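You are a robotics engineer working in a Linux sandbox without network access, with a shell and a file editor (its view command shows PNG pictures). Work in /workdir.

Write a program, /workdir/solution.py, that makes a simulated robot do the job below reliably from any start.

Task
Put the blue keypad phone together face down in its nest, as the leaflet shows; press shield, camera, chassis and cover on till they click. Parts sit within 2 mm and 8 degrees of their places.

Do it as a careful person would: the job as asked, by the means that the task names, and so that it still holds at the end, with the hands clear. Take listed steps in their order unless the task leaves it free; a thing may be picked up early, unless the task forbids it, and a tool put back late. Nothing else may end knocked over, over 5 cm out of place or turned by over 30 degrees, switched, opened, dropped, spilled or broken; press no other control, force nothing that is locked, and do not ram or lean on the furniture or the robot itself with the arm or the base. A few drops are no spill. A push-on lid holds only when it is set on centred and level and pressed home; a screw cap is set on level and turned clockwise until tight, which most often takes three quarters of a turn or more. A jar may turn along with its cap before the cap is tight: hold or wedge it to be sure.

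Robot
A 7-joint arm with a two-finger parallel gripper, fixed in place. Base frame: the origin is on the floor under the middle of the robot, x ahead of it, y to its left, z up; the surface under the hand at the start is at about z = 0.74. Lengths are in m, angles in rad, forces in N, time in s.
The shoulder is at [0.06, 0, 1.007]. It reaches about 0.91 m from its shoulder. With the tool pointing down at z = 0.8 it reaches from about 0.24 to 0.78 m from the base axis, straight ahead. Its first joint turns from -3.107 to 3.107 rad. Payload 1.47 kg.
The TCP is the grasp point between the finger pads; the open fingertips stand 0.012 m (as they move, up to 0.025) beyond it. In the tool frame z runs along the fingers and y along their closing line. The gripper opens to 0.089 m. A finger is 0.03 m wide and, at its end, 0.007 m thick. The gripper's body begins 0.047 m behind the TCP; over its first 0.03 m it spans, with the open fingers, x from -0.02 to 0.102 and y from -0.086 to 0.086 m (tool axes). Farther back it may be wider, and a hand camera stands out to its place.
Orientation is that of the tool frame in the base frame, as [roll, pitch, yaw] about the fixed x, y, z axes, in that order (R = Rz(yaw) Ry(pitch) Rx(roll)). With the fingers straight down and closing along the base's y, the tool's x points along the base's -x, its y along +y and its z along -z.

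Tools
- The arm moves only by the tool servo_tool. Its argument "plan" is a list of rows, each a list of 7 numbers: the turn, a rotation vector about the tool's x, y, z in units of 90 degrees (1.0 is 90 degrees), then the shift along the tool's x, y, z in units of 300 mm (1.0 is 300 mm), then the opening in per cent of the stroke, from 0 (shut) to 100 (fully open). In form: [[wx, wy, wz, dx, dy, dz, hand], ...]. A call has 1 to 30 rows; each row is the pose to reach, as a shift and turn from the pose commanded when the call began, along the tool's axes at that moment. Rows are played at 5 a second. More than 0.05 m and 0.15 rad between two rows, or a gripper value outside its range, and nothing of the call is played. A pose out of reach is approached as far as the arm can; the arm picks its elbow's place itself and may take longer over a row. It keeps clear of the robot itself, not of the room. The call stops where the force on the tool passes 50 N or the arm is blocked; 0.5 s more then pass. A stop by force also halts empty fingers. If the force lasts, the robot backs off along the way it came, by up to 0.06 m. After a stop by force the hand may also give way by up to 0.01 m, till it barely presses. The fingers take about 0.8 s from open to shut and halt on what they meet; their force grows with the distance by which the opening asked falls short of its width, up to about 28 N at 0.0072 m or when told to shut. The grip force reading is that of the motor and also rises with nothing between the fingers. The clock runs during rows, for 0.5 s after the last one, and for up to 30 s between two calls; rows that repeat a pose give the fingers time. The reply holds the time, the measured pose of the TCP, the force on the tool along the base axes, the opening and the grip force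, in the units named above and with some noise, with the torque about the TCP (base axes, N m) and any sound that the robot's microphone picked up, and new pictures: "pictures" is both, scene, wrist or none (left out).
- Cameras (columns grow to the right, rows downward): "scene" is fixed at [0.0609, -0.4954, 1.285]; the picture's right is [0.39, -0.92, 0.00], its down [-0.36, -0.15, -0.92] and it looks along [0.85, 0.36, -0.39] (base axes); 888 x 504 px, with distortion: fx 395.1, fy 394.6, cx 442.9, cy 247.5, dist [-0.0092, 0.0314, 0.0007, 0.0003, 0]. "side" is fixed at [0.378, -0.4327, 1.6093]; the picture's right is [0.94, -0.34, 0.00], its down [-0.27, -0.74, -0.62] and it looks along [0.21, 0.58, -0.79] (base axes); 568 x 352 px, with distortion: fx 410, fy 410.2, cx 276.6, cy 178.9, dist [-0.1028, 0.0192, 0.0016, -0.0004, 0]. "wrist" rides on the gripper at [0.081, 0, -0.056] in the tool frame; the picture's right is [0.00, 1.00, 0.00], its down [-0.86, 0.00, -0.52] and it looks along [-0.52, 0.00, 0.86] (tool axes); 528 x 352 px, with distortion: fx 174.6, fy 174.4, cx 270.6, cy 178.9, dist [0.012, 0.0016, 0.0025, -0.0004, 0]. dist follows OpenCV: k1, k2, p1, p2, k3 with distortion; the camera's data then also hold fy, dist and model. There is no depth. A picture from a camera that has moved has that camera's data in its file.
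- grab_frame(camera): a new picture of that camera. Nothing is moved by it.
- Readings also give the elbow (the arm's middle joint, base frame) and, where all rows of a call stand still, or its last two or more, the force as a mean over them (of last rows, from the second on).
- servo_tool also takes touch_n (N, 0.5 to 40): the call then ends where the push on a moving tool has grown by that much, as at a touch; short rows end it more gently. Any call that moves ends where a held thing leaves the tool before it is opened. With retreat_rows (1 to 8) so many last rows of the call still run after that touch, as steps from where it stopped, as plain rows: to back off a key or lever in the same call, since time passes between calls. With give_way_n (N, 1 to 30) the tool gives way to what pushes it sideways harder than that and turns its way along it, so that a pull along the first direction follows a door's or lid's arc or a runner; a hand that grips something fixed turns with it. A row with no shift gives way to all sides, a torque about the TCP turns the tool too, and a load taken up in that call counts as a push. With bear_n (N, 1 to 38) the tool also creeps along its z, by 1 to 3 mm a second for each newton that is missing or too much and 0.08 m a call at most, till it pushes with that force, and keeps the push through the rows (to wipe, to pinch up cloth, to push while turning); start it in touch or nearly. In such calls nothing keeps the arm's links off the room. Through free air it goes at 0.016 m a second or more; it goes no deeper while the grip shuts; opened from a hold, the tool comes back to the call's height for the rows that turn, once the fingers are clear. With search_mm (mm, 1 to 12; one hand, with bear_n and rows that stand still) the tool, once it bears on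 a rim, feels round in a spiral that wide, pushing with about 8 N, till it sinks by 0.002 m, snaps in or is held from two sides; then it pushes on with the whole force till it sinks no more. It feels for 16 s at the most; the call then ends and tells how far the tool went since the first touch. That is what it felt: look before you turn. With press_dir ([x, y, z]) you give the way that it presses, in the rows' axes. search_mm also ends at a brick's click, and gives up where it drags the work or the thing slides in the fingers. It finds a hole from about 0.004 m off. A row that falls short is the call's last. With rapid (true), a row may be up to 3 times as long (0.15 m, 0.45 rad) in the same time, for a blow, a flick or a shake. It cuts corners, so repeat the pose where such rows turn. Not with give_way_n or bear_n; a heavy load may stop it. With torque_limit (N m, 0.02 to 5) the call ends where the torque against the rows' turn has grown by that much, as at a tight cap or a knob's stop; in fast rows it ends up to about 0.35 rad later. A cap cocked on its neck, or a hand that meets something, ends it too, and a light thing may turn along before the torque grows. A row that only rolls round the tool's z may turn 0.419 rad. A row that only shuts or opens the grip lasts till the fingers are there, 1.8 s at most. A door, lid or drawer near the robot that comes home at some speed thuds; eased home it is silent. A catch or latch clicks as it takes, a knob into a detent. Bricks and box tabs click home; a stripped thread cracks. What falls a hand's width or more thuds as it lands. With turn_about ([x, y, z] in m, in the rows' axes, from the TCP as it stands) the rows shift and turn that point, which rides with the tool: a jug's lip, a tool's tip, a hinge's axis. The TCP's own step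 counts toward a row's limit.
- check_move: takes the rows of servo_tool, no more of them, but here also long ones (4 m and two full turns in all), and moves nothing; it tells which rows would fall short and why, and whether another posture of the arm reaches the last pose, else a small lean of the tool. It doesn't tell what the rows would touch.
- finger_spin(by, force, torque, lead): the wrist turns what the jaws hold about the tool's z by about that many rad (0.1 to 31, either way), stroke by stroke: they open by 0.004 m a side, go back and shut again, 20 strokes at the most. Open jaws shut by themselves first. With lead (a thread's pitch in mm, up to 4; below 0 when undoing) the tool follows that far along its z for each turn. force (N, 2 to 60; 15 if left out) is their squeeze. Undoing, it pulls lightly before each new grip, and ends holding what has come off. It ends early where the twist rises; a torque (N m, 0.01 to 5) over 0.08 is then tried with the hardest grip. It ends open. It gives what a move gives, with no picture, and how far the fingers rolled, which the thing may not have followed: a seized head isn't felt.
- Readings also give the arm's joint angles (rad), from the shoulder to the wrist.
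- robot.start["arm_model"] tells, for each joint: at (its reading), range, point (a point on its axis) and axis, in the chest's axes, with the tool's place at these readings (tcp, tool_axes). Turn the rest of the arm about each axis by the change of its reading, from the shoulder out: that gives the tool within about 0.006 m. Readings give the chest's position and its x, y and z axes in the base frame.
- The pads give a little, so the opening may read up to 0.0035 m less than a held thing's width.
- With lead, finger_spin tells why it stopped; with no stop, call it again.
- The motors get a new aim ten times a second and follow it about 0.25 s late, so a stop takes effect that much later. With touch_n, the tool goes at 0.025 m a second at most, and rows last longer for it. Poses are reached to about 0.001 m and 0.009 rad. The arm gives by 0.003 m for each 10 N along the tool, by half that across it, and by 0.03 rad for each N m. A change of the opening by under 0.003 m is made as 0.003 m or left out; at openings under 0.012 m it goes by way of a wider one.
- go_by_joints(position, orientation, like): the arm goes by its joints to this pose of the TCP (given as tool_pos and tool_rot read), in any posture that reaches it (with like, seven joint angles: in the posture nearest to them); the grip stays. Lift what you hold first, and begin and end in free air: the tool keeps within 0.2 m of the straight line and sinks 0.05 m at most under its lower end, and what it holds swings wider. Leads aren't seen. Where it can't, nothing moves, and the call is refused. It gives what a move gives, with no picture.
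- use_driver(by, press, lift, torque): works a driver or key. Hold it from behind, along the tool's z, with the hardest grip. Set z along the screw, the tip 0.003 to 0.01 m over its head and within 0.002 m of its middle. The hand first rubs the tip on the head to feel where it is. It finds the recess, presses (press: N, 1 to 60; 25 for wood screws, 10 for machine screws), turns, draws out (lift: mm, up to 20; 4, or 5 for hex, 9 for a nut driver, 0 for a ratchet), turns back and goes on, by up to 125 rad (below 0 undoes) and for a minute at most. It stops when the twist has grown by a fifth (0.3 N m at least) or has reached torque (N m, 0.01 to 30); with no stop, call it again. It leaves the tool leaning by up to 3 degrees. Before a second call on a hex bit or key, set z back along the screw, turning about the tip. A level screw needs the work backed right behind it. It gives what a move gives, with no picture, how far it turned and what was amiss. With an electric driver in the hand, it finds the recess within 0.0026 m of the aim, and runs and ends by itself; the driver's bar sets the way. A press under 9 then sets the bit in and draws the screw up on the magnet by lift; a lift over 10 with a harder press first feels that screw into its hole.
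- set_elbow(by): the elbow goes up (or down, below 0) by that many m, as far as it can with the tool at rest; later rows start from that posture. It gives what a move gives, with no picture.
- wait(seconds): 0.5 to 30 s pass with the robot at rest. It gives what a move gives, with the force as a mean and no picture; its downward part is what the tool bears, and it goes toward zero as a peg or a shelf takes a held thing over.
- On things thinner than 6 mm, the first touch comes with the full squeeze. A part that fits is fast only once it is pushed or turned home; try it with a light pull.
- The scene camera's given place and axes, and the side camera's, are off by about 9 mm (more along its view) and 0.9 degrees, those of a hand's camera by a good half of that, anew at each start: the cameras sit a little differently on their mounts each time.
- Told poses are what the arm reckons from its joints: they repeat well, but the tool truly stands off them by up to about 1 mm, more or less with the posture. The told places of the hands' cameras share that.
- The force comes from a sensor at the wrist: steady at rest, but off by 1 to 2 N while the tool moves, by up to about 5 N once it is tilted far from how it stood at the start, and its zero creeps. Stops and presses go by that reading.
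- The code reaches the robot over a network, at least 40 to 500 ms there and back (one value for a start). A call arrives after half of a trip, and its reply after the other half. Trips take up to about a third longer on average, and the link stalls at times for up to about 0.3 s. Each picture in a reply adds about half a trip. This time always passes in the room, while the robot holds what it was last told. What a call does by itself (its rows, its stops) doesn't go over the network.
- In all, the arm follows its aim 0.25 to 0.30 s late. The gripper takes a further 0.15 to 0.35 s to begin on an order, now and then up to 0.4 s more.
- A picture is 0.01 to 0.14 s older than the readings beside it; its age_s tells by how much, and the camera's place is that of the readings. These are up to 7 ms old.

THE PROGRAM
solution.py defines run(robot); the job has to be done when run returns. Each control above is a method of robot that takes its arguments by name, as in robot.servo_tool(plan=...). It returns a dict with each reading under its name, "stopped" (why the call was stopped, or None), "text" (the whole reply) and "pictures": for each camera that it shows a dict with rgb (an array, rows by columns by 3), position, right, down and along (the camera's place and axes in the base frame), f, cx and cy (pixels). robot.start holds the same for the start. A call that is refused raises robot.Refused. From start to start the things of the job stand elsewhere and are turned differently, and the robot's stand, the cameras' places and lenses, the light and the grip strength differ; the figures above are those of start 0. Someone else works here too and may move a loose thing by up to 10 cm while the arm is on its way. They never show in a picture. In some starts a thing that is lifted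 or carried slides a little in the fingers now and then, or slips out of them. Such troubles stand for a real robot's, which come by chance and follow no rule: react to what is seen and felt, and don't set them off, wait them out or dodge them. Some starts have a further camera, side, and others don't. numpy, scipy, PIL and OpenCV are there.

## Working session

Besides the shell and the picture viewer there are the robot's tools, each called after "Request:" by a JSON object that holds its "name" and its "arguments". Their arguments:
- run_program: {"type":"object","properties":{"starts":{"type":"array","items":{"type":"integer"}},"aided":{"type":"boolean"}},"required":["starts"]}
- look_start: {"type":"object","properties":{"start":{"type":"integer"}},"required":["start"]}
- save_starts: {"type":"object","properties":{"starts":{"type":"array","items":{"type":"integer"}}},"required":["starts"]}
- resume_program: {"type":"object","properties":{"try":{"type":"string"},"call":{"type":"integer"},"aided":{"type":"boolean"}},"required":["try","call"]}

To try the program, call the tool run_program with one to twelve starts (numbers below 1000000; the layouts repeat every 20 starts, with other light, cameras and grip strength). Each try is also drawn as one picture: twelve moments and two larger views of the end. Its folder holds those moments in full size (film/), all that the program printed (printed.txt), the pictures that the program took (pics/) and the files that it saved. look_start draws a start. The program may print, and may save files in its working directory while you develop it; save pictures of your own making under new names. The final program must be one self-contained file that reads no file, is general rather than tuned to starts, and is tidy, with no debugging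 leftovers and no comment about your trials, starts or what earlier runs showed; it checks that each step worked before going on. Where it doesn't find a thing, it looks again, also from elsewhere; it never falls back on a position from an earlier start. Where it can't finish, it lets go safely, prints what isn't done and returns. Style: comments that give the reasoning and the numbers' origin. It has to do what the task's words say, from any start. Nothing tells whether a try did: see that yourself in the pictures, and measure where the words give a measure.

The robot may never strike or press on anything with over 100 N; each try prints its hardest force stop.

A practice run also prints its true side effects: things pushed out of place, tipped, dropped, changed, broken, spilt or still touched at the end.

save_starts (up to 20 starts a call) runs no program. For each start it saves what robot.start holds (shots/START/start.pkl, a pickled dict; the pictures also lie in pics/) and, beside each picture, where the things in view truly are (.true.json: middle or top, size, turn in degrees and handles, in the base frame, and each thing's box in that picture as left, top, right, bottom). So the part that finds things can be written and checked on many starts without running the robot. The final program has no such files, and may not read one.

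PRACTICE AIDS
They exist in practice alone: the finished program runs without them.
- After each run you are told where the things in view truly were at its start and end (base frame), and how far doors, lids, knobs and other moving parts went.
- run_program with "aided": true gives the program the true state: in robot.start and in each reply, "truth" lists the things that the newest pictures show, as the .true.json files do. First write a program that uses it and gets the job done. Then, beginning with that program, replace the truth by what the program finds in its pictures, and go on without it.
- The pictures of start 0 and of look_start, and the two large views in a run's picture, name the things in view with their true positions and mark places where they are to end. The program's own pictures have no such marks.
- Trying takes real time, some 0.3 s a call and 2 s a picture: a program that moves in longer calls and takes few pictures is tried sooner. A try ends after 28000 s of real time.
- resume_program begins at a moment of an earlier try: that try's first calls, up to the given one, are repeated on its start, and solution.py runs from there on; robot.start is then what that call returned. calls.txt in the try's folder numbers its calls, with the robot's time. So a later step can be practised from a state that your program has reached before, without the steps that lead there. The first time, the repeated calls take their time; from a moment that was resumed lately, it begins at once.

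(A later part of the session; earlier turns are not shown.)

Request:
{"name": "run_program", "arguments": {"starts": [2,7,15,19], "aided": true}}

```text
start 2: the program ran to its end; ended at 1209 s after 584 calls; force stops 0; side effects: none; picture: runs/015_start2/film.png
truly, at the start (base frame, m): blue front shell middle [0.5, 0.221, 0.756], turned -81.0 degrees; white number pad middle [0.707, -0.095, 0.755], turned -78.0 degrees; green menu pad middle [0.546, -0.057, 0.755], turned -78.0 degrees; long green board middle [0.473, 0.395, 0.754], turned -81.0 degrees; small screen module middle [0.692, -0.021, 0.754], turned -78.0 degrees; black earpiece middle [0.617, -0.039, 0.754], turned -78.0 degrees; white torch module middle [0.639, -0.143, 0.755], turned -78.0 degrees; coin motor middle [0.649, -0.194, 0.755], turned -78.0 degrees; ringer speaker middle [0.561, -0.13, 0.755], turned -78.0 degrees; yellow sim card middle [0.576, -0.201, 0.753], turned -78.0 degrees; small grey battery middle [0.63, 0.249, 0.756], turned -81.0 degrees; steel board shield middle [0.723, -0.17, 0.755], turned -78.0 degrees; square camera middle [0.628, -0.091, 0.755], turned -78.0 degrees; rear chassis middle [0.486, 0.308, 0.757], turned -81.0 degrees; blue battery cover middle [0.61, 0.377, 0.756], turned 9.0 degrees; housing rest middle [0.54, 0.316, 0.746], turned -81.0 degrees
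truly, at the end (base frame, m): blue front shell middle [0.639, 0.097, 0.757], turned -90.0 degrees; white number pad middle [0.605, 0.097, 0.756], turned -90.0 degrees; green menu pad middle [0.634, 0.097, 0.756], turned -90.0 degrees; long green board middle [0.639, 0.097, 0.76], turned -90.0 degrees; small screen module middle [0.664, 0.097, 0.757], turned -90.0 degrees; ringer speaker middle [0.593, 0.097, 0.762], turned -90.0 degrees; yellow sim card middle [0.63, 0.097, 0.76], turned -90.0 degrees; small grey battery middle [0.63, 0.097, 0.765], turned -90.0 degrees; steel board shield middle [0.666, 0.097, 0.761], turned -91.0 degrees; rear chassis middle [0.639, 0.097, 0.761], turned -90.0 degrees; blue battery cover middle [0.639, 0.097, 0.766], turned -90.0 degrees; module rest middle [0.638, -0.114, 0.746], turned -78.0 degrees; housing rest middle [0.541, 0.316, 0.746], turned -81.0 degrees; leaflet middle [0.899, 0.082, 0.873], turned -92.0 degrees

start 7: the program ran to its end; ended at 407 s after 258 calls; force stops 0; side effects: none; picture: runs/015_start7/film.png
truly, at the start (base frame, m): blue front shell middle [0.412, 0.55, 0.756], turned -38.0 degrees; white number pad middle [0.731, 0.337, 0.755], turned -56.0 degrees; green menu pad middle [0.567, 0.312, 0.755], turned -56.0 degrees; long green board middle [0.273, 0.658, 0.754], turned -38.0 degrees; small screen module middle [0.689, 0.399, 0.754], turned -56.0 degrees; white torch module middle [0.685, 0.267, 0.755], turned -56.0 degrees; coin motor middle [0.714, 0.223, 0.755], turned -56.0 degrees; ringer speaker middle [0.609, 0.249, 0.755], turned -56.0 degrees; yellow sim card middle [0.649, 0.189, 0.753], turned -56.0 degrees; small grey battery middle [0.487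, 0.66, 0.756], turned -38.0 degrees; steel board shield middle [0.773, 0.273, 0.755], turned -56.0 degrees; rear chassis middle [0.342, 0.604, 0.757], turned -38.0 degrees; blue battery cover middle [0.384, 0.74, 0.756], turned 52.0 degrees; module rest middle [0.674, 0.293, 0.746], turned -56.0 degrees; housing rest middle [0.376, 0.647, 0.746], turned -38.0 degrees
truly, at the end (base frame, m): blue front shell middle [0.527, 0.448, 0.759], turned -45.0 degrees; white number pad middle [0.731, 0.337, 0.755], turned -56.0 degrees; green menu pad middle [0.567, 0.312, 0.755], turned -56.0 degrees; long green board middle [0.273, 0.658, 0.754], turned -38.0 degrees; small screen module middle [0.689, 0.399, 0.754], turned -56.0 degrees; black earpiece middle [0.626, 0.355, 0.754], turned -56.0 degrees; white torch module middle [0.685, 0.267, 0.755], turned -56.0 degrees; coin motor middle [0.714, 0.223, 0.755], turned -56.0 degrees; ringer speaker middle [0.609, 0.249, 0.755], turned -56.0 degrees; yellow sim card middle [0.649, 0.189, 0.753], turned -56.0 degrees; small grey battery middle [0.487, 0.66, 0.756], turned -38.0 degrees; steel board shield middle [0.773, 0.273, 0.755], turned -56.0 degrees; square camera middle [0.655, 0.311, 0.755], turned -56.0 degrees; rear chassis middle [0.342, 0.604, 0.757], turned -38.0 degrees; blue battery cover middle [0.384, 0.74, 0.756], turned 52.0 degrees; module rest middle [0.674, 0.293, 0.746], turned -56.0 degrees
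shell: the shell is not seen in its seat; trying again
shell: the shell is not seen in its seat; trying again
shell: the shell is not seen in its seat; trying again
shell: the shell is not seen in its seat; trying again
shell: the shell is not seen in its seat; trying again
shell: the shell is not seen in its seat; trying again
shell: the shell is not seen in its seat; trying again
shell: the shell is not seen in its seat; trying again
Not done: the shell would not go into its seat. Still to be fitted: shell, menu pad, number pad, earpiece, screen, board, camera, shield, motor, torch, SIM, speaker, chassis, battery, cover

start 15: the program ran to its end; ended at 754 s after 379 calls; force stops 0; side effects: none; picture: runs/015_start15/film.png
truly, at the start (base frame, m): blue front shell middle [0.406, 0.546, 0.756], turned -42.0 degrees; white number pad middle [0.704, 0.313, 0.755], turned -39.0 degrees; green menu pad middle [0.555, 0.241, 0.755], turned -39.0 degrees; long green board middle [0.276, 0.665, 0.754], turned -42.0 degrees; small screen module middle [0.646, 0.36, 0.754], turned -39.0 degrees; black earpiece middle [0.599, 0.3, 0.754], turned -39.0 degrees; ringer speaker middle [0.613, 0.194, 0.755], turned -39.0 degrees; yellow sim card middle [0.668, 0.148, 0.753], turned -39.0 degrees; small grey battery middle [0.489, 0.649, 0.756], turned -42.0 degrees; steel board shield middle [0.764, 0.264, 0.755], turned -39.0 degrees; rear chassis middle [0.341, 0.605, 0.757], turned -42.0 degrees; blue battery cover middle [0.394, 0.737, 0.756], turned 48.0 degrees; module rest middle [0.662, 0.254, 0.746], turned -39.0 degrees
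truly, at the end (base frame, m): blue front shell middle [0.524, 0.45, 0.757], turned -45.0 degrees; white number pad middle [0.5, 0.426, 0.756], turned -45.0 degrees; green menu pad middle [0.52, 0.446, 0.756], turned -45.0 degrees; long green board middle [0.524, 0.449, 0.76], turned -45.0 degrees; small screen module middle [0.542, 0.468, 0.757], turned -45.0 degrees; white torch module middle [0.681, 0.232, 0.755], turned -39.0 degrees; ringer speaker middle [0.613, 0.194, 0.755], turned -39.0 degrees; yellow sim card middle [0.669, 0.148, 0.753], turned -39.0 degrees; small grey battery middle [0.489, 0.649, 0.756], turned -42.0 degrees; steel board shield middle [0.543, 0.469, 0.761], turned -46.0 degrees; rear chassis middle [0.341, 0.605, 0.757], turned -42.0 degrees; blue battery cover middle [0.394, 0.737, 0.756], turned 48.0 degrees; module rest middle [0.662, 0.254, 0.746], turned -39.0 degrees; ribbed rest middle [0.892, 0.111, 0.745], turned -45.0 degrees
torch: the torch is not where it was; trying again
torch: the torch is not where it was; trying again
torch: the torch is not where it was; trying again
torch: the torch is not where it was; trying again
torch: the torch is not where it was; trying again
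torch: the torch is not where it was; trying again
torch: the torch is not where it was; trying again
torch: the torch is not where it was; trying again
Not done: the torch would not go into its seat. Still to be fitted: torch, SIM, speaker, chassis, battery, cover

start 19: the program ran to its end; ended at 656 s after 354 calls; force stops 0; side effects: none; picture: runs/015_start19/film.png
truly, at the start (base frame, m): blue front shell middle [0.265, 0.547, 0.756], turned -61.0 degrees; white number pad middle [0.621, 0.41, 0.755], turned -45.0 degrees; green menu pad middle [0.466, 0.353, 0.755], turned -45.0 degrees; long green board middle [0.179, 0.7, 0.754], turned -61.0 degrees; small screen module middle [0.568, 0.463, 0.754], turned -45.0 degrees; black earpiece middle [0.515, 0.407, 0.754], turned -45.0 degrees; white torch module middle [0.59, 0.332, 0.755], turned -45.0 degrees; coin motor middle [0.627, 0.296, 0.755], turned -45.0 degrees; ringer speaker middle [0.519, 0.3, 0.755], turned -45.0 degrees; yellow sim card middle [0.57, 0.25, 0.753], turned -45.0 degrees; small grey battery middle [0.377, 0.619, 0.756], turned -61.0 degrees; steel board shield middle [0.676, 0.356, 0.755], turned -45.0 degrees; square camera middle [0.552, 0.37, 0.755], turned -45.0 degrees; rear chassis middle [0.222, 0.623, 0.757], turned -61.0 degrees; blue battery cover middle [0.313, 0.732, 0.756], turned 29.0 degrees; housing rest middle [0.27, 0.65, 0.746], turned -61.0 degrees
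truly, at the end (base frame, m): blue front shell middle [0.489, 0.556, 0.757], turned -45.0 degrees; white number pad middle [0.465, 0.532, 0.756], turned -45.0 degrees; green menu pad middle [0.485, 0.552, 0.756], turned -45.0 degrees; long green board middle [0.489, 0.556, 0.76], turned -45.0 degrees; small screen module middle [0.506, 0.573, 0.757], turned -45.0 degrees; black earpiece middle [0.526, 0.592, 0.757], turned -46.0 degrees; white torch module middle [0.59, 0.332, 0.755], turned -45.0 degrees; coin motor middle [0.511, 0.599, 0.761], turned -45.0 degrees; ringer speaker middle [0.519, 0.3, 0.755], turned -45.0 degrees; yellow sim card middle [0.57, 0.249, 0.753], turned -45.0 degrees; small grey battery middle [0.377, 0.619, 0.756], turned -61.0 degrees; steel board shield middle [0.508, 0.575, 0.761], turned -46.0 degrees; square camera middle [0.522, 0.589, 0.762], turned -45.0 degrees; rear chassis middle [0.222, 0.623, 0.757], turned -61.0 degrees; blue battery cover middle [0.313, 0.732, 0.756], turned 29.0 degrees; leaflet middle [0.654, 0.721, 0.873], turned -44.0 degrees
torch: out of reach; trying again
torch: out of reach; trying again
torch: out of reach; trying again
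torch: out of reach; trying again
torch: out of reach; trying again
torch: out of reach; trying again
torch: out of reach; trying again
torch: out of reach; trying again
Not done: the torch would not go into its seat. Still to be fitted: torch, SIM, speaker, chassis, battery, cover
```

```bash
cd /workdir; cut -c1-200 runs/015_start2/log.txt
```

```text
#3 nest? 0.40 (0.79 1.00 [630.60 93.35 755.18 -90.03°])
#5 cal (0.83 1.00 [632.81 97.29 760.25 -89.94°])
#7 cal (0.75 0.97 [633.87 99.04 754.38 -89.90°])
#9 cal (0.81 0.98 [633.26 97.95 755.17 -90.13°])
#11 cal (0.72 1.00 [635.30 91.83 755.35 -89.93°])
#13 cal None
#15 cal (0.81 1.00 [638.24 96.20 753.85 -89.99°])
#17 cal (0.73 1.00 [638.57 96.24 754.08 -90.00°])
#27 X [ 2.5  -6.63  5.66  0.24 -0.43 -0.08] nest [638.43 96.36 753.57 -89.98°] [753.42 753.72] res [0.53 0.34 0.12 0.1  0.22 0.2 ]
#35   likeliest shell [(0.68, -123.0, -139.0, -1.0), (0.21, -147.0, -39.0, -1.0), (0.18, -89.0, 26.0, -1.0)] TRUE [500, 221] yaw -81.0 tilt 0 z [753, 759]
#35   likeliest menu pad [(0.69, 153.0, -93.0, -1.0), (0.56, 153.0, -93.0, -1.0), (0.43, 190.0, 73.0, -1.0)] TRUE [546, -57] yaw -78.0 tilt 0 z [753, 757]
#35   likeliest number pad [(0.95, 191.0, 68.0, -1.0), (0.51, 195.0, 49.0, -1.0), (0.38, 168.0, 64.0, -1.0)] TRUE [707, -95] yaw -78.0 tilt 0 z [753, 757]
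#35   likeliest earpiece [(0.89, 136.0, -22.0, -1.0), (0.87, 136.0, -22.0, -1.0), (0.5, 139.0, -28.0, -1.0)] TRUE [617, -39] yaw -78.0 tilt 0 z [753, 756]
#35   likeliest screen [(0.88, 118.0, 53.0, -1.0), (0.4, 191.0, 68.0, -1.0), (0.13, 294.0, 25.0, -1.0)] TRUE [692, -21] yaw -78.0 tilt 0 z [753, 756]
#35   likeliest board [(0.52, -298.0, -166.0, -1.0), (0.32, -82.0, -15.0, -1.0), (0.13, -302.0, -130.0, -1.0)] TRUE [473, 395] yaw -81.0 tilt 0 z [753, 756]
#35   likeliest camera [(0.88, 188.0, -11.0, -1.0), (0.86, 187.0, -11.0, -1.0), (0.53, -235.0, -131.0, -1.0)] TRUE [628, -91] yaw -78.0 tilt 0 z [753, 758]
#35   likeliest shield [(0.79, 267.0, 84.0, -1.0), (0.51, -339.0, 2.0, -1.0), (0.5, 137.0, -124.0, -1.0)] TRUE [723, -170] yaw -78.0 tilt 0 z [753, 756]
#35   likeliest motor [(0.56, 290.0, 10.0, -1.0), (0.48, 116.0, 67.0, -1.0), (0.34, 223.0, -78.0, -1.0)] TRUE [649, -194] yaw -78.0 tilt 0 z [753, 757]
#35   likeliest torch [(0.86, 239.0, -0.0, -1.0), (0.67, 239.0, -2.0, -1.0), (0.38, 147.0, -91.0, -1.0)] TRUE [639, -143] yaw -78.0 tilt 0 z [753, 758]
#35   likeliest SIM [(0.83, 297.0, -63.0, -1.0), (0.33, 298.0, -73.0, -1.0), (0.2, 301.0, -61.0, -1.0)] TRUE [576, -201] yaw -78.0 tilt 0 z [753, 754]
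#35   likeliest speaker [(0.92, 227.0, -78.0, -1.0), (0.89, 227.0, -78.0, -1.0), (0.37, 394.0, -60.0, -1.0)] TRUE [561, -130] yaw -78.0 tilt 0 z [753, 757]
#35   likeliest chassis [(0.8, -211.0, -153.0, -1.0), (0.27, -150.0, -25.0, -1.0), (0.16, -118.0, -190.0, -1.0)] TRUE [486, 308] yaw -81.0 tilt 0 z [753, 761]
#35   likeliest battery [(0.82, -152.0, -9.0, -1.0), (0.49, -152.0, -9.0, -1.0), (0.46, 44.0, 65.0, -1.0)] TRUE [630, 249] yaw -81.0 tilt 0 z [753, 758]
#35   likeliest cover [(0.64, -280.0, -28.0, -1.0), (0.38, -280.0, -31.0, -1.0), (0.21, -297.0, 44.0, -1.0)] TRUE [610, 377] yaw 9.0 tilt 0 z [753, 759]
#35 #### INSTALL shell t=84 cpu=22
#35 grip shell 0 0 0.00
#35 grip shell 0 0 0.00
#37 == shell 0.64 1.00 [498.93 219.73 752.56 -81.10°] TRUE [500, 221] yaw -81.0 tilt 0 z [753, 759]
#37 grip shell 0 0 0.00
#39   located 0.64 0.62 [-0.05 -0.15 -0.47 -0.    0.   -0.02] TRUE [500, 221] yaw -81.0 tilt 0 z [753, 759]
#44   gripped 54.00 17.20 [ 0.2 -0.2  2.8] [ 0.71 -0.01  1.01 -0.01]
#45   in grip 0.59 [ 0.13  0.05 -0.   -0.   -0.    0.14] TRUE [500, 220] yaw -81.0 tilt 0 z [753, 759] [499.00 219.27 752.56 -81.16°]
#48   carried 0.72 [-0.12  0.   -0.    0.   -0.    0.01] 54.00 17.50 TRUE [593, 100] yaw -90.0 tilt 0 z [782, 788] [591.59 99.33 781.65 -90.16°]
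#56   hover True [0.16 0.02 4.13 0.09] [-0.2  0.1 -0.1]
#57   before release TRUE [640, 97] yaw -90.0 tilt 0 z [758, 765] [639.01 96.06 757.83 -89.94°]
#58   touch [0.02 0.18 1.43 0.09] [-0.9  0.   0.3]
#63   RESULT 0.65 [-0.01 -0.35 -0.46] 0.57 TRUE [639, 97] yaw -90.0 tilt 0 z [754, 760]
#68   PAT -0.03 0.00 [-0.1  0.1  2. ]
#69 #### INSTALL menu pad t=163 cpu=24
#69 grip menu pad 0 0 0.00
#71   whole 0.69 0.31 [0.15 0.04 0.17]
#71   carrier 0.69 0.31 [-0.02  0.01  0.01] in nest [ 0.12 -0.31 -0.28]
#71 grip menu pad 0 0 0.00
#73 == menu pad 0.70 1.00 [545.72 -57.14 752.57 -78.36°] TRUE [546, -57] yaw -78.0 tilt 0 z [753, 757]
#73 grip menu pad 0 0 0.00
#75   located 0.67 0.63 [-0.01  0.   -0.1  -0.    0.    0.01] TRUE [546, -57] yaw -78.0 tilt 0 z [753, 757]
#81   gripped 42.00 10.80 [-0.3  0.1  0.1] [-0.02 -0.15 -0.2   0.05]
#82   in grip 0.54 [-0.08  0.24  0.   -0.   -0.   -0.22] TRUE [546, -57] yaw -78.0 tilt 0 z [753, 757] [545.85 -57.74 752.57 -78.33°]
#85   carried 0.47 [-0.02 -0.02  0.   -0.   -0.   -0.04] 42.00 10.80 TRUE [534, 100] yaw -90.0 tilt 1 z [781, 786] [533.76 99.69 780.93 -89.99°]
#89   hover True [ 0.04  0.05  6.07 -0.05] [-0.3 -0.2  0. ]
#90   before release TRUE [633, 97] yaw -90.0 tilt 1 z [760, 765] [632.99 96.00 759.71 -90.47°]
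#95   whole 0.76 0.31 [-0.12 -0.01  0.05]
#95   carrier 0.76 0.31 [-0.02  0.    0.  ] in nest [-0.02 -0.32 -0.23]
#95   RESULT 0.94 [0.19 0.31 0.29] 0.42 TRUE [633, 97] yaw -90.0 tilt 0 z [754, 758]
#101   PAT 0.02 -0.01 [-0.9  0.   2.2]
#102 #### INSTALL number pad t=228 cpu=25
#102 grip number pad 0 -10 0.00
#104   whole 0.76 0.28 [ 0.13 -0.08 -0.02]
#104   carrier 0.74 0.28 [-0.01 -0.01  0.03] in nest [ 0.1  -0.41 -0.22]
#104 grip number pad 0 -10 0.00
#106 == number pad 0.94 1.00 [706.51 -95.37 752.59 -78.25°] TRUE [707, -95] yaw -78.0 tilt 0 z [753, 757]
#106 grip number pad 0 -10 0.00
#108   located 0.94 0.93 [-0.01 -0.02  0.31 -0.    0.   -0.05] TRUE [707, -95] yaw -78.0 tilt 0 z [753, 757]
#112   gripped 42.00 9.50 [-0.4 -0.2  0.2] [ 0.39  0.04  0.38 -0.16]
#113   in grip 0.92 [-0.13 -0.13  0.   -0.    0.    0.18] TRUE [707, -95] yaw -78.0 tilt 0 z [753, 757] [706.58 -95.67 752.59 -78.47°]
#116   carried 0.92 [-0.   -0.01  0.   -0.    0.   -0.  ] 42.00 9.60 TRUE [541, 100] yaw -90.0 tilt 1 z [780, 784] [539.88 99.49 779.60 -90.18°]
#118   hover True [ 0.06 -0.02  5.5  -0.01] [-0.2 -0.1 -0.2]
#119   before release TRUE [606, 97] yaw -90.0 tilt 0 z [760, 764] [605.45 96.06 759.21 -90.19°]
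#124   whole 0.83 0.27 [ 0.19 -0.01  0.11]
#124   carrier 0.83 0.27 [0.01 0.   0.09] in nest [ 0.3  -0.42 -0.02]
#124   RESULT 0.96 [-0.12  0.01 -0.37] 0.25 TRUE [606, 97] yaw -90.0 tilt 0 z [754, 758]
#129   PAT 0.07 0.00 [-0.8  0.   2.4]
#130 #### INSTALL earpiece t=285 cpu=27
#130 grip earpiece 0 -10 0.00
#132   whole 0.84 1.00 [-0.14  0.14 -0.21]
#132   carrier 0.81 1.00 [ 0.   -0.06 -0.01] in nest [ 0.16 -0.34 -0.24]
#132 grip earpiece 0 -10 0.00
#134 == earpiece 0.91 1.00 [616.41 -39.66 752.57 -78.40°] TRUE [617, -39] yaw -78.0 tilt 0 z [753, 756]
#134 grip earpiece 0 -10 0.00
#136   located 0.88 0.86 [-0.02 -0.   -0.45  0.    0.   -0.03] TRUE [617, -39] yaw -78.0 tilt 0 z [753, 756]
#140   gripped 16.00 17.50 [-0.1 -0.1  0. ] [-0.27  0.19 -0.11  0.07]
#141   in grip 0.85 [-0.16  0.07 -0.    0.    0.    0.01] TRUE [617, -39] yaw -78.0 tilt 0 z [753, 756] [616.40 -39.61 752.57 -78.33°]
#144   carried 0.42 [ 0.    0.11 -0.    0.    0.    0.01] 16.00 14.60 TRUE [598, 100] yaw -90.0 tilt 0 z [782, 785] [597.29 99.46 781.52 -90.21°]
#147   hover True [-0.18  0.14  2.83 -0.  ] [-0.2  0.1  0.1]
#148   before release TRUE [690, 97] yaw -90.0 tilt 0 z [758, 761] [689.65 95.70 757.88 -90.21°]
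#153   whole 0.81 1.00 [ 0.24 -0.22 -0.03]
#153   carrier 0.77 1.00 [ 0.05 -0.02 -0.  ] in nest [ 0.44 -0.58 -0.26]
#153   RESULT 0.88 [-0.44  0.44  0.31] 0.48 TRUE [690, 97] yaw -90.0 tilt 0 z [755, 758]
#158   PAT -0.12 0.01 [-0.1 -0.3  2.3]
#159 #### INSTALL screen t=344 cpu=28
#159 grip screen 0 0 0.00
#161   whole 0.87 0.91 [-0.2   0.28  0.06]
#161   carrier 0.83 0.91 [-0.    0.02  0.03] in nest [ 0.23 -0.27 -0.18]
#161 grip screen 0 0 0.00
#163 == screen 0.90 1.00 [691.36 -21.95 752.57 -78.32°] TRUE [692, -21] yaw -78.0 tilt 0 z [753, 756]
#163 grip screen 0 0 0.00
#165   located 0.85 0.80 [ 0.01  0.01 -0.16 -0.    0.    0.02] TRUE [692, -21] yaw -78.0 tilt 0 z [753, 756]
#168   gripped 41.20 19.20 [0.  0.1 0.2] [-0.06  0.37  0.1   0.11]
#169   in grip 0.61 [-0.02 -0.41 -0.    0.   -0.    0.12] TRUE [692, -21] yaw -78.0 tilt 0 z [753, 756] [691.32 -21.76 752.57 -78.28°]
#172   carried 0.66 [ 0.    0.35 -0.    0.   -0.   -0.01] 41.20 18.20 TRUE [578, 100] yaw -90.0 tilt 0 z [783, 785] [577.12 99.65 782.45 -90.14°]
#176   hover True [ 0.16 -0.02  6.16  0.01] [-0.1 -0.1 -0.1]
#177   before release TRUE [664, 97] yaw -90.0 tilt 0 z [761, 764] [663.52 95.82 760.96 -90.15°]
#182   whole 0.87 0.92 [-0.17 -0.18  0.1 ]
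#182   carrier 0.85 0.92 [-0.05 -0.08  0.09] in nest [ 0.01 -0.53  0.01]
#182   RESULT 0.94 [-0.64  0.04 -0.07] 0.66 TRUE [664, 98] yaw -90.0 tilt 0 z [755, 758]
#187   PAT -0.27 0.00 [-0.3 -0.1  2.2]
#188 #### INSTALL board t=402 cpu=30
#188 grip board 0 0 0.00
#190   whole 0.86 1.00 [ 0.19 -0.14 -0.06]
#190   carrier 0.82 1.00 [ 0.03 -0.14  0.08] in nest [ 0.23 -0.81  0.03]
#190 grip board 0 0 0.00
#192 == board 0.70 1.00 [472.40 393.74 752.57 -81.13°] TRUE [473, 395] yaw -81.0 tilt 0 z [753, 756]
#192 grip board 0 0 0.00
#194   located 0.67 0.62 [-0.   -0.06 -0.02  0.   -0.    0.02] TRUE [473, 395] yaw -81.0 tilt 0 z [753, 756]
#198   gripped 47.70 18.20 [-0.2 -0.2  0.4] [-0.03  0.46 -0.33  0.11]
#199   in grip 0.64 [-0.   -0.58 -0.    0.   -0.    0.  ] TRUE [473, 395] yaw -81.0 tilt 0 z [753, 756] [472.40 393.70 752.57 -81.01°]
#202   carried 0.73 [-0.03 -0.24 -0.    0.   -0.    0.09] 47.30 14.80 TRUE [589, 100] yaw -90.0 tilt 0 z [789, 792] [588.29 99.10 788.33 -89.81°]
#221   hover True [ 0.32 -0.34  4.92  0.  ] [-0.2  0.   0. ]
#222   before release TRUE [639, 96] yaw -90.0 tilt 0 z [763, 767] [638.30 95.55 762.93 -89.92°]
#227   RESULT 0.71 [0.2  0.39 0.35] 0.55 TRUE [639, 96] yaw -90.0 tilt 3 z [758, 763]
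#233   PAT 1.40 -0.01 [-0.6  0.1  2.1]
#233   !! rub [-1.29  0.64  0.  ] -0.35
#237   RESULT 0.73 [-0.35  0.09  0.04] 0.39 TRUE [639, 97] yaw -90.0 tilt 0 z [758, 761]
#242   PAT -0.15 -0.01 [-0.5  0.2  2.3]
#243 #### INSTALL camera t=514 cpu=34
#243 grip camera 0 -8 0.00
#245   whole 0.68 1.00 [-0.05  0.21  0.01]
#245   carrier 0.76 1.00 [0.01 0.01 0.01] in nest [-0.16 -0.5   0.1 ]
#245 grip camera 0 -8 0.00
#247 == camera 0.91 1.00 [627.27 -91.14 752.57 -78.19°] TRUE [628, -91] yaw -78.0 tilt 0 z [753, 758]
#247 grip camera 0 -8 0.00
#249   located 0.82 0.72 [ 0.03  0.    0.01  0.   -0.    0.03] TRUE [628, -91] yaw -78.0 tilt 0 z [753, 758]
#253   gripped 8.80 18.80 [-0.5  0.   0.3] [-0.23 -0.36  0.06  0.24]
#254   in grip -0.04 [-0.07  2.2  -0.   -0.   -0.   -0.01] TRUE [628, -91] yaw -78.0 tilt 0 z [753, 758] [627.38 -91.65 752.57 -77.92°]
#257   carried 0.70 [ 0.   -1.36  0.   -0.    0.    0.  ] 8.80 19.70 TRUE [592, 99] yaw -90.0 tilt 0 z [785, 789] [592.15 98.72 784.49 -89.99°]
#276   hover True [-0.11 -0.39  1.77 -0.  ] [-0.4  0.3  0.3]
#277   before release TRUE [686, 97] yaw -90.0 tilt 0 z [761, 766] [685.29 95.98 761.00 -89.92°]
#282   whole 0.65 1.00 [-0.04  0.3   0.08]
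#282   carrier 0.74 1.00 [-0.    0.02 -0.1 ] in nest [-0.2  -0.18  0.08]
#282   RESULT 0.66 [ 0.54 -0.69  0.03] 0.70 TRUE [686, 97] yaw -90.0 tilt 0 z [761, 765]
#287   PAT 0.99 -0.03 [-0.4  0.1  2.5]
#288   press 8 -0.30 [-0.7 -0.1  7.4]
#289    TEXT ['heard: snap']
#289   press 13 -1.50 [-3.3  0.1 13.2]
#289   CLICK True
#290 #### INSTALL shield t=603 cpu=37
#290 grip shield 0.25 0 0.00
#292   whole 0.71 1.00 [ 0.38 -0.48  0.14]
#292   carrier 0.74 1.00 [ 0.02 -0.05 -0.04] in nest [ 0.19 -0.71  0.19]
#292 grip shield 0.25 0 0.00
#294 == shield 0.80 1.00 [722.09 -170.42 752.57 -78.50°] TRUE [723, -170] yaw -78.0 tilt 0 z [753, 756]
#294 grip shield 0.25 0 0.00
#296   located 0.76 0.72 [ 0.02  0.02 -0.63 -0.    0.   -0.03] TRUE [723, -170] yaw -78.0 tilt 0 z [753, 756]
#298   !! ground -7.83
#300   gripped 30.00 18.20 [-0.5 -0.1  2.8] [-0.07  0.02 -5.66  0.02]
#301   in grip 0.17 [-0.1  -0.69 -0.    0.    0.    0.44] TRUE [723, -170] yaw -78.0 tilt 0 z [753, 756] [722.11 -170.53 752.57 -78.59°]
#304   carried 0.38 [-0.   -0.92 -0.    0.    0.    0.01] 30.00 14.80 TRUE [579, 100] yaw -89.0 tilt 0 z [792, 795] [577.74 98.83 791.82 -89.65°]
#310   hover True [ 0.18 -0.03  9.21 -0.09] [-0.4 -0.2  0.5]
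#311   before release TRUE [666, 97] yaw -90.0 tilt 0 z [769, 772] [665.40 95.94 768.52 -90.19°]
#316   whole 0.73 1.00 [-0.02 -0.01 -0.04]
#316   carrier 0.77 1.00 [-0.   -0.    0.08] in nest [ 0.17 -0.73  0.23]
#316   RESULT 0.88 [ 0.2  -0.37 -1.59] 0.79 TRUE [665, 97] yaw -91.0 tilt 0 z [761, 764]
#321   PAT 1.14 -0.07 [-0.7 -0.1  2.5]
#322   press 8 -0.30 [-1.1 -0.1  7.8]
#323   press 13 -0.60 [-2.8  0.3 13.3]
#324    TEXT ['heard: snap']
#324   press 18 -1.70 [-4.   0.3 17.8]
#324   CLICK True
#325 #### INSTALL motor t=674 cpu=39
#325 grip motor 0 -7 0.00
#327   whole 0.57 0.32 [-0.06 -0.04 -0.3 ]
#327   carrier 0.71 0.32 [-0.01  0.01 -0.07] in nest [ 0.11 -0.75 -0.14]
#327 grip motor 0 -7 0.00
#329 == motor 0.70 1.00 [648.38 -193.61 752.57 -77.42°] TRUE [649, -194] yaw -78.0 tilt 0 z [753, 757]
#329 grip motor 0 -7 0.00
#331   located 0.62 0.55 [-0.01 -0.08  0.14  0.   -0.   -0.  ] TRUE [649, -194] yaw -78.0 tilt 0 z [753, 757]
#333   !! ground -6.38
#336   gripped 9.70 18.20 [-0.4  0.2  0.4] [-0.22  0.69 -7.08 -0.19]
#337   in grip 0.09 [-1.06  0.16 -0.   -0.   -0.    0.  ] TRUE [649, -194] yaw -78.0 tilt 0 z [753, 757] [647.90 -193.71 752.57 -77.59°]
#340   carried 0.66 [ 1.24 -0.01 -0.    0.   -0.    0.  ] 9.70 18.00 TRUE [689, 205] yaw -91.0 tilt 0 z [792, 796] [688.69 204.73 791.89 -90.14°]
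#344   hover True [ 0.21 -0.15 10.54  0.  ] [-0.3  0.1  0.5]
#345   before release TRUE [685, 111] yaw -91.0 tilt 1 z [770, 774] [684.74 110.78 769.51 -90.15°]
#350   whole 0.67 0.37 [ 0.02 -0.11  0.14]
#350   carrier 0.77 0.38 [-0.01  0.   -0.01] in nest [ 0.12 -0.86 -0.01]
#350   RESULT 0.93 [ 0.61  0.07 -0.13] 0.62 TRUE [685, 111] yaw -89.0 tilt 0 z [759, 763]
#355   PAT -0.01 -0.03 [-0.5  0.1  2.3]
#356 #### INSTALL torch t=736 cpu=41
#356 grip torch 0 -7 0.00
#358   whole 0.52 0.39 [0.23 0.67 0.28]
#358   carrier 0.66 0.38 [ 0.01 -0.01 -0.15] in nest [ 0.35 -0.2   0.12]
#358 grip torch 0 -7 0.00
#360 == torch 0.96 1.00 [638.39 -143.01 752.57 -78.59°] TRUE [639, -143] yaw -78.0 tilt 0 z [753, 758]
#360 grip torch 0 -7 0.00
#362   located 0.64 0.35 [ 0.02 -0.   -0.04 -0.   -0.    0.35] TRUE [639, -143] yaw -78.0 tilt 0 z [753, 758]
#367   gripped 8.00 21.10 [-0.5  0.1  0.3] [-0.27 -0.18  0.11  0.16]
#368   in grip 0.89 [-0.02 -0.02 -0.    0.    0.   -0.  ] TRUE [639, -143] yaw -78.0 tilt 0 z [753, 758] [638.64 -142.96 752.57 -78.39°]
#371   carried 0.67 [-0.49 -0.01 -0.    0.    0.    0.  ] 8.00 21.20 TRUE [683, -13] yaw -89.0 tilt 1 z [785, 789] [682.56 -13.62 784.53 -89.53°]
#374   hover True [0.07 0.11 2.74 0.04] [-0.4  0.   0.4]
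#375   before release TRUE [686, 82] yaw -89.0 tilt 0 z [762, 767] [685.89 81.28 762.11 -89.47°]
#380   whole 0.61 0.36 [-0.06 -0.28  0.12]
#380   carrier 0.73 0.34 [-0.04 -0.04 -0.06] in nest [ 0.25 -0.52  0.17]
#380   RESULT 0.97 [-0.23 -0.21  0.5 ] 0.26 TRUE [685, 82] yaw -90.0 tilt 0 z [759, 764]
#385   PAT 0.09 -0.02 [-1.1 -0.1  2.7]
#386 #### INSTALL SIM t=801 cpu=44
#386 grip SIM 0 0 0.00
#388   whole 0.71 0.30 [-0.03 -0.26 -0.1 ]
#388   carrier 0.74 0.31 [ 0.06 -0.   -0.1 ] in nest [ 0.28 -0.78 -0.02]
#388 grip SIM 0 0 0.00
#390 == SIM 0.80 1.00 [575.41 -201.17 752.57 -77.96°] TRUE [576, -201] yaw -78.0 tilt 0 z [753, 754]
#390 grip SIM 0 0 0.00
#392   located 0.75 0.71 [-0.01  0.03 -0.29 -0.   -0.    0.11] TRUE [576, -201] yaw -78.0 tilt 0 z [753, 754]
#397   gripped 24.80 18.30 [-0.5  0.1  0.5] [-0.29  0.07 -0.21  0.05]
#398   in grip 0.61 [-0.12  0.17  0.   -0.    0.    0.16] TRUE [576, -201] yaw -78.0 tilt 0 z [753, 754] [575.45 -201.34 752.57 -77.98°]
#401   carried 0.65 [-0.01 -0.22 -0.    0.    0.   -0.  ] 24.80 17.90 TRUE [530, 100] yaw -90.0 tilt 0 z [787, 788] [529.16 99.39 786.95 -89.68°]
#412   hover True [ 0.   -0.16  3.64 -0.05] [-0.6  0.   0.6]
#413   before release TRUE [630, 96] yaw -90.0 tilt 0 z [763, 764] [629.07 95.54 762.44 -90.19°]
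#418   whole 0.64 0.30 [-0.44 -0.04  0.32]
#418   carrier 0.67 0.31 [ 0.12  0.02 -0.2 ] in nest [-0.04 -0.81  0.1 ]
#418   RESULT 0.84 [ 0.23  0.4  -0.46] 0.50 TRUE [630, 97] yaw -90.0 tilt 0 z [759, 760]
#424   PAT 0.07 -0.01 [-0.8 -0.1  2.6]
#425 #### INSTALL speaker t=880 cpu=47
#425 grip speaker 0 0 0.00
#427   whole 0.67 0.30 [ 0.01 -0.14  0.04]
#427   carrier 0.67 0.31 [ 0.12  0.06 -0.14] in nest [ 0.09 -0.88  0.  ]
#427 grip speaker 0 0 0.00
#429 == speaker 0.93 1.00 [560.89 -130.65 752.57 -78.48°] TRUE [561, -130] yaw -78.0 tilt 0 z [753, 757]
#429 grip speaker 0 0 0.00
#431   located 0.90 0.88 [-0.01 -0.    0.5   0.    0.    0.08] TRUE [561, -130] yaw -78.0 tilt 0 z [753, 757]
#434   gripped 22.10 18.50 [-0.7  0.   0.6] [ 0.05 -0.4  -0.29 -0.01]
#435   in grip 0.83 [-0.24 -0.62 -0.    0.   -0.   -0.05] TRUE [561, -131] yaw -78.0 tilt 0 z [753, 758] [561.05 -131.44 752.57 -78.49°]
#438   carried 0.79 [-0.06 -0.36 -0.    0.   -0.    0.  ] 22.10 18.50 TRUE [529, 99] yaw -90.0 tilt 0 z [785, 790] [529.11 98.73 785.23 -89.82°]
#448   hover True [-0.01 -0.26  2.07 -0.06] [-0.7  0.   0.5]
#449   before release TRUE [592, 96] yaw -90.0 tilt 0 z [761, 766] [591.47 95.63 761.18 -90.36°]
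#454   whole 0.67 0.31 [-0.02  0.14  0.01]
#454   carrier 0.68 0.31 [ 0.14  0.02 -0.18] in nest [ 0.21 -0.72 -0.16]
#454   RESULT 0.89 [ 0.6   0.   -0.09] 0.61 TRUE [592, 96] yaw -90.0 tilt 0 z [759, 764]
#460   PAT -0.02 -0.01 [-0.9 -0.2  2.7]
#461 #### INSTALL chassis t=953 cpu=49
#461 grip chassis 0 0 0.00
#463   whole 0.71 1.00 [-0.07 -0.1  -0.17]
#463   carrier 0.64 1.00 [ 0.3   0.28 -0.33] in nest [ 0.39 -0.66  0.24]
#463 grip chassis 0 0 0.00
#465 == chassis 0.78 1.00 [485.76 307.01 752.56 -81.27°] TRUE [486, 308] yaw -81.0 tilt 0 z [753, 761]
#465 grip chassis 0 0 0.00
#467   located 0.79 0.81 [-0.02 -0.16  0.05  0.   -0.    0.04] TRUE [486, 308] yaw -81.0 tilt 0 z [753, 761]
#470   gripped 54.00 18.00 [-0.7  0.2  0.8] [-0.17  0.33  0.82 -0.12]
#471   in grip 0.80 [-0.03 -0.44  0.   -0.   -0.    0.11] TRUE [486, 308] yaw -81.0 tilt 0 z [753, 761] [485.76 307.03 752.56 -81.41°]
#474   carried 0.79 [-0.01  0.07  0.   -0.   -0.   -0.04] 54.00 18.50 TRUE [592, 99] yaw -90.0 tilt 0 z [784, 793] [591.23 98.88 783.44 -89.93°]
#487   hover True [ 0.05 -0.33  4.46  0.02] [-0.8  0.1  0.4]
#488   before release TRUE [638, 96] yaw -90.0 tilt 0 z [762, 771] [638.23 95.16 761.97 -89.66°]
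#489   touch [0.35 0.07 0.86 0.02] [-0.7  0.3  0.9]
#494   RESULT 0.58 [ 0.49  0.13 -0.23] 0.73 TRUE [639, 96] yaw -90.0 tilt 0 z [758, 767]
#499   PAT 1.17 -0.01 [-0.9 -0.1  2.6]
#500   press 8 -0.10 [-1.5 -0.2  7.2]
#501   press 13 -0.30 [-3.4 -0.7 13.1]
#502   press 18 -0.50 [-4.3  0.1 17.3]
#503   press 23 -0.70 [-5.9 -0.2 23.2]
#504    TEXT ['heard: snap']
#504   press 28 -1.80 [-6.3 -0.3 26.3]
#504   CLICK True
#505 #### INSTALL battery t=1041 cpu=54
#505 grip battery 0 0 0.00
#507   whole 0.34 0.31 [-1.06  1.39 -0.18]
#507   carrier 0.33 0.30 [-0.02  0.08 -0.  ] in nest [-0.2   0.94 -0.18]
#507 grip battery 0 0 0.00
#509 == battery 0.71 1.00 [629.30 248.12 752.57 -81.29°] TRUE [630, 249] yaw -81.0 tilt 0 z [753, 758]
#509 grip battery 0 0 0.00
#511   located 0.72 0.73 [-0.03 -0.05  0.19  0.   -0.    0.01] TRUE [630, 249] yaw -81.0 tilt 0 z [753, 758]
#513   !! ground -7.64
#516   gripped 33.60 18.00 [-0.6  0.1  2.9] [-0.39 -0.55 -7.94  0.  ]
#517   in grip 0.69 [-0.01  0.59  0.   -0.    0.    0.2 ] TRUE [631, 248] yaw -81.0 tilt 0 z [753, 758] [629.40 247.49 752.57 -81.34°]
#520   carried 0.75 [ 0.    0.1   0.   -0.    0.    0.01] 33.60 18.40 TRUE [550, 101] yaw -91.0 tilt 0 z [796, 802] [548.56 100.10 795.93 -90.63°]
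#524   hover True [-0.16  0.13 10.12  0.02] [-0.8 -0.2  0.3]
#525   before release TRUE [632, 97] yaw -90.0 tilt 0 z [772, 778] [630.25 96.35 772.33 -90.11°]
#530   whole 0.69 0.48 [-0.1  -0.35  0.16]
#530   carrier 0.70 0.48 [ 0.   -0.18 -0.  ] in nest [-0.3   0.41 -0.02]
#530   RESULT 0.82 [ 0.19  1.91 -0.  ] 1.91 TRUE [632, 97] yaw -90.0 tilt 4 z [762, 771]
#535   PAT 1.57 -0.01 [-1.1 -0.3  2.6]
#535   !! rub [-2.91  0.29  0.  ] 0.00
#539   whole 0.73 0.47 [ 0.02 -0.21 -0.14]
#539   carrier 0.73 0.47 [ 0.   -0.04 -0.04] in nest [-0.28  0.17 -0.2 ]
#539   RESULT 0.87 [-0.04 -0.45  0.3 ] 0.54 TRUE [630, 97] yaw -90.0 tilt 0 z [762, 768]
#544   PAT -0.21 -0.01 [-1.  -0.3  2.8]
#545 #### INSTALL cover t=1128 cpu=60
#545 grip cover 0 0 0.00
#547   whole 0.62 1.00 [-0.07 -0.51  0.01]
#547   carrier 0.63 1.00 [ 0.01 -0.08 -0.03] in nest [-0.34 -0.43 -0.21]
#547 grip cover 0 0 0.00
#549 == cover 0.62 1.00 [610.73 376.61 752.57 8.69°] TRUE [611, 378] yaw 9.0 tilt 0 z [753, 759]
#549 grip cover 0 0 0.00
#551   located 0.69 0.74 [ 0.03  0.06 -0.83 -0.    0.    0.01] TRUE [611, 378] yaw 9.0 tilt 0 z [753, 759]
#556   gripped 54.00 18.50 [-1.  -0.2  0.8] [ 0.06  0.54  0.31 -0.18]
#557   in grip 0.73 [-0.17  0.58 -0.    0.    0.   -0.01] TRUE [611, 378] yaw 8.0 tilt 0 z [753, 759] [611.54 376.73 752.57 8.46°]
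#560   carried 0.70 [-0.06  0.01 -0.   -0.    0.    0.03] 54.00 17.60 TRUE [591, 101] yaw -90.0 tilt 1 z [790, 797] [590.16 100.33 790.15 -90.20°]
#565   hover True [0.02 0.12 5.46 0.02] [-0.9 -0.1  0.5]
#566   before release TRUE [639, 97] yaw -90.0 tilt 0 z [768, 775] [638.13 96.55 768.16 -90.21°]
#567   touch [0.32 0.12 1.76 0.02] [-1.  -0.2  1. ]
#572   !! MOVED screen* [ 0. 24.  3.  0.] -> [ 0. 26.  3.  0.]
#572   !! MOVED camera* [ 0. 46.  8.  0.] -> [ 0. 48.  8.  0.]
#572   !! MOVED shield* [ 1. 26.  7.  0.] -> [ 0. 28.  7.  0.]
#572   !! MOVED motor* [-14.  46.   7.   0.] -> [-15.  48.   7.   0.]
#572   !! MOVED torch* [15. 46.  8.  0.] -> [14. 48.  8.  0.]
#572   !! MOVED speaker* [  1. -47.   8.   0.] -> [  0. -45.   8.   0.]
#572   RESULT 0.55 [ 0.23  0.84 -0.13] 0.91 TRUE [640, 97] yaw -90.0 tilt 0 z [765, 770]
#577   PAT 1.23 -0.01 [-1.4 -0.4  2.6]
#578   press 8 -0.30 [-2.5 -0.7  7.2]
#579   press 13 -0.40 [-6.3 -1.3 13.9]
#580   press 18 -0.60 [-5.3 -0.4 17.1]
#581    TEXT ['heard: snap']
#581   press 23 -1.80 [-7.1 -0.8 22. ]
#581   CLICK True
#584 END menupad*[0,-6,2,0]numberpad*[0,-33,2,0]earpiece*[0,51,3,0]screen*[0,26,3,0]board*[0,0,6,0]camera*[0,48,8,0]shield*[0,28,7,0]motor*[-15,48,7,0]torch*[14,48,8,0]SIM*[0,-9,6,0]speaker*[0,-45,8,0
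```

```bash
cd /workdir && cut -c1-200 runs/015_start7/log.txt | head -75
```

```text
#3 nest? 0.40 (0.78 1.00 [515.72 449.29 762.05 -44.45°])
#5 cal (0.78 1.00 [522.99 451.01 764.37 -44.55°])
#7 cal (0.72 0.99 [523.21 449.15 753.62 -44.45°])
#9 cal (0.77 0.98 [523.45 449.78 754.54 -44.81°])
#11 cal None
#13 cal None
#15 cal (0.77 1.00 [526.33 450.97 754.24 -44.80°])
#17 cal (0.68 1.00 [524.61 451.74 753.79 -44.94°])
#27 X [ 2.93 -3.67  9.85 -0.16  0.29  0.45] nest [526.51 448.60 754.10 -44.88°] [754.35 753.85] res [0.18 0.43 0.21 0.55 0.83]
#35   likeliest shell [(0.62, -150.0, -9.0, -1.0), (0.25, -150.0, -9.0, -1.0), (0.18, -144.0, -63.0, -1.0)] TRUE [412, 550] yaw -38.0 tilt 0 z [753, 759]
#35   likeliest menu pad [(0.72, 127.0, -68.0, -1.0), (0.44, 139.0, -70.0, -1.0), (0.24, 162.0, 94.0, -1.0)] TRUE [567, 312] yaw -56.0 tilt 0 z [753, 757]
#35   likeliest number pad [(0.93, 225.0, 66.0, -1.0), (0.5, 222.0, 47.0, -1.0), (0.36, 202.0, 71.0, -1.0)] TRUE [731, 337] yaw -56.0 tilt 0 z [753, 757]
#35   likeliest earpiece [(0.86, 139.0, 5.0, -1.0), (0.58, -328.0, -21.0, -1.0), (0.36, -320.0, -37.0, -1.0)] TRUE [626, 355] yaw -56.0 tilt 0 z [753, 756]
#35   likeliest screen [(0.89, 152.0, 81.0, -1.0), (0.42, 225.0, 66.0, -1.0), (0.07, 140.0, 79.0, -1.0)] TRUE [689, 399] yaw -56.0 tilt 0 z [753, 756]
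#35   likeliest board [(0.54, -325.0, -31.0, -1.0), (0.54, -326.0, -31.0, -1.0), (0.16, -233.0, -59.0, -1.0)] TRUE [273, 658] yaw -38.0 tilt 0 z [753, 756]
#35   likeliest camera [(0.85, 191.0, -5.0, -1.0), (0.76, 191.0, -6.0, -1.0), (0.51, -222.0, 9.0, -1.0)] TRUE [655, 311] yaw -56.0 tilt 0 z [753, 758]
#35   likeliest shield [(0.78, 301.0, 51.0, -1.0), (0.52, -44.0, 73.0, -1.0), (0.49, -159.0, 27.0, -1.0)] TRUE [773, 273] yaw -56.0 tilt 0 z [753, 756]
#35   likeliest motor [(0.62, 293.0, -26.0, -1.0), (0.61, 294.0, -26.0, -1.0), (0.43, 155.0, 94.0, -1.0)] TRUE [714, 223] yaw -56.0 tilt 0 z [753, 757]
#35   likeliest torch [(0.93, 242.0, -16.0, -1.0), (0.84, 243.0, -15.0, -1.0), (0.4, 122.0, -63.0, -1.0)] TRUE [685, 267] yaw -56.0 tilt 0 z [753, 758]
#35   likeliest SIM [(0.85, 271.0, -96.0, -1.0), (0.72, 272.0, -96.0, -1.0), (0.38, 274.0, -97.0, -1.0)] TRUE [649, 189] yaw -56.0 tilt 0 z [753, 754]
#35   likeliest speaker [(0.89, 201.0, -82.0, -1.0), (0.89, 201.0, -82.0, -1.0), (0.36, -323.0, -39.0, -1.0)] TRUE [609, 249] yaw -56.0 tilt 0 z [753, 757]
#35   likeliest chassis [(0.8, -238.0, -20.0, -1.0), (0.37, -237.0, -20.0, -1.0), (0.09, -144.0, -70.0, -1.0)] TRUE [342, 604] yaw -38.0 tilt 0 z [753, 761]
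#35   likeliest battery [(0.46, 222.0, 72.0, -1.0), (0.43, 45.0, 66.0, -1.0), (0.4, -175.0, 123.0, -1.0)] TRUE [487, 660] yaw -38.0 tilt 0 z [753, 758]
#35   likeliest cover [(0.56, -304.0, 106.0, -1.0), (0.26, 156.0, -138.0, -1.0), (0.23, -268.0, -122.0, -1.0)] TRUE [384, 740] yaw 52.0 tilt 0 z [753, 759]
#35 #### INSTALL shell t=73 cpu=22
#35 grip shell 0 0 0.00
#35 grip shell 0 0 0.00
#37 == shell 0.60 1.00 [414.42 548.57 753.10 -37.54°] TRUE [412, 550] yaw -38.0 tilt 0 z [753, 759]
#37 grip shell 0 0 0.00
#39   located 0.60 0.58 [-0.05 -0.14 -0.45 -0.    0.   -0.07] TRUE [412, 550] yaw -38.0 tilt 0 z [753, 759]
#43   gripped 54.10 17.60 [-0.1  0.2  1.7] [ 0.21  0.21  1.28 -0.13]
#44   in grip 0.31 [ 2.17  0.   -0.    0.    0.   -0.89] TRUE [415, 548] yaw -38.0 tilt 0 z [753, 759] [414.56 548.46 753.10 -37.71°]
#47   carried 0.53 [ 0.78 -0.   -0.    0.   -0.   -0.21] 54.10 17.70 TRUE [495, 420] yaw -45.0 tilt 0 z [782, 788] [494.54 421.42 782.12 -44.83°]
#60   hover True [ 0.27 -0.08  4.34 -0.03] [ 0.1 -0.1 -0.1]
#61   before release TRUE [527, 448] yaw -45.0 tilt 0 z [759, 765] [526.89 448.51 758.85 -44.90°]
#62   touch [0.33 0.32 2.94 0.09] [-0.1  0.   0.4]
#67   !! Hitch the shell is not seen in its seat TRUE [527, 447] yaw -45.0 tilt 4 z [754, 764]
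#68 grip shell 0 0 0.00
#68 grip shell 0 0 0.00
#70 == shell 0.53 1.00 [529.40 445.67 754.10 -45.06°] TRUE [527, 447] yaw -45.0 tilt 4 z [754, 764]
#70 grip shell 0 0 0.00
#72   located 0.49 0.44 [ 0.11  0.03  0.97  0.   -0.   -0.41] TRUE [527, 447] yaw -45.0 tilt 4 z [754, 764]
#77   gripped 54.10 18.00 [-0.3 -0.3  0.5] [-0.39  0.42  0.18 -0.21]
#78   in grip 0.41 [ 3.48 -1.12  0.    0.   -0.   -1.31] TRUE [529, 445] yaw -46.0 tilt 4 z [754, 764] [529.13 445.93 754.10 -45.33°]
#81   carried 0.54 [ 0.18 -0.14  0.    0.   -0.    0.13] 54.10 18.70 TRUE [495, 421] yaw -46.0 tilt 4 z [783, 792] [494.47 421.93 782.65 -45.32°]
#84   hover True [0.13 0.12 4.27 0.09] [-0.1 -0.1 -0.2]
#85   before release TRUE [527, 447] yaw -45.0 tilt 4 z [759, 769] [526.64 448.84 759.15 -44.84°]
#86   touch [-0.14  0.25 -0.23  0.09] [ 0.3 -0.1  0.3]
#91   !! Hitch the shell is not seen in its seat TRUE [527, 448] yaw -45.0 tilt 4 z [754, 763]
#92 grip shell 0 0 0.00
#92 grip shell 0 0 0.00
#94 == shell 0.52 1.00 [529.32 445.85 754.10 -45.20°] TRUE [527, 448] yaw -45.0 tilt 4 z [754, 763]
#94 grip shell 0 0 0.00
#96   located 0.51 0.47 [-0.35 -0.    0.82  0.   -0.   -0.53] TRUE [527, 448] yaw -45.0 tilt 4 z [754, 763]
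#99   gripped 54.10 18.50 [-0.1  0.1  0.4] [-0.4   0.69  0.27 -0.1 ]
#100   in grip 0.37 [ 3.41 -0.88  0.    0.   -0.   -1.59] TRUE [529, 445] yaw -46.0 tilt 4 z [754, 764] [528.77 446.41 754.10 -45.29°]
#103   carried 0.54 [ 0.21 -0.07  0.    0.   -0.    0.11] 54.10 18.70 TRUE [495, 421] yaw -46.0 tilt 4 z [782, 792] [494.48 421.97 782.52 -45.29°]
#112   hover True [-0.13 -0.14  4.87  0.21] [-0.4 -0.1  0.2]
#113   before release TRUE [527, 447] yaw -45.0 tilt 4 z [759, 769] [526.49 448.56 759.15 -44.79°]
#114   touch [-0.03 -0.04 -0.23  0.21] [-0.3  0.   0. ]
#119   !! Hitch the shell is not seen in its seat TRUE [527, 448] yaw -45.0 tilt 4 z [754, 763]
#120 grip shell 0 0 0.00
#120 grip shell 0 0 0.00
#122 == shell 0.51 1.00 [529.26 446.16 754.10 -45.40°] TRUE [527, 448] yaw -45.0 tilt 4 z [754, 763]
#122 grip shell 0 0 0.00
#124   located 0.50 0.46 [-0.01  0.03  1.15  0.   -0.   -0.41] TRUE [527, 448] yaw -45.0 tilt 4 z [754, 763]
#127   gripped 53.70 17.60 [-2.4 -0.6  2.8] [-0.22  0.33  1.67 -0.07]
#128   in grip 0.39 [ 3.43 -1.12  0.   -0.   -0.   -1.32] TRUE [529, 445] yaw -46.0 tilt 4 z [754, 764] [529.01 446.42 754.10 -45.53°]
#131   carried 0.53 [ 0.13 -0.05  0.   -0.   -0.    0.13] 53.70 18.20 TRUE [495, 421] yaw -46.0 tilt 4 z [781, 792] [494.19 421.63 781.44 -45.24°]
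#139   hover True [0.01 0.04 4.56 0.15] [-0.3 -0.3 -0.1]
#140   before release TRUE [527, 448] yaw -45.0 tilt 4 z [759, 769] [526.73 448.62 759.01 -44.75°]
#141   touch [-0.37  0.98 -0.34  0.15] [-0.5 -0.4  0.8]
#146   !! Hitch the shell is not seen in its seat TRUE [526, 448] yaw -45.0 tilt 4 z [754, 763]
#147 grip shell 0 0 0.00
#147 grip shell 0 0 0.00
```

```bash
cd /workdir && sed -n '295,301p;331,337p' runs/015_start2/calls.txt | cut -c1-700; grep -nE "STOP|ground" runs/015_*/log.txt | cut -c1-200 | head -30
```

```text
295 615.9 s servo_tool
296 616.2 s grab_frame
297 617.9 s servo_tool
298 619.7 s servo_tool
299 621.5 s servo_tool
300 624.1 s servo_tool
301 624.5 s grab_frame
331 687.6 s grab_frame
332 689.1 s servo_tool
333 690.6 s servo_tool
334 692.4 s servo_tool
335 694.1 s servo_tool
336 696.5 s servo_tool
337 696.8 s grab_frame
runs/015_start15/log.txt:151:#256   !! ground -7.35
runs/015_start15/log.txt:174:#291   !! ground -6.09
runs/015_start19/log.txt:151:#262   !! ground -7.49
runs/015_start19/log.txt:175:#300   !! ground -6.51
runs/015_start2/log.txt:154:#298   !! ground -7.83
runs/015_start2/log.txt:177:#333   !! ground -6.38
runs/015_start2/log.txt:269:#513   !! ground -7.64
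```

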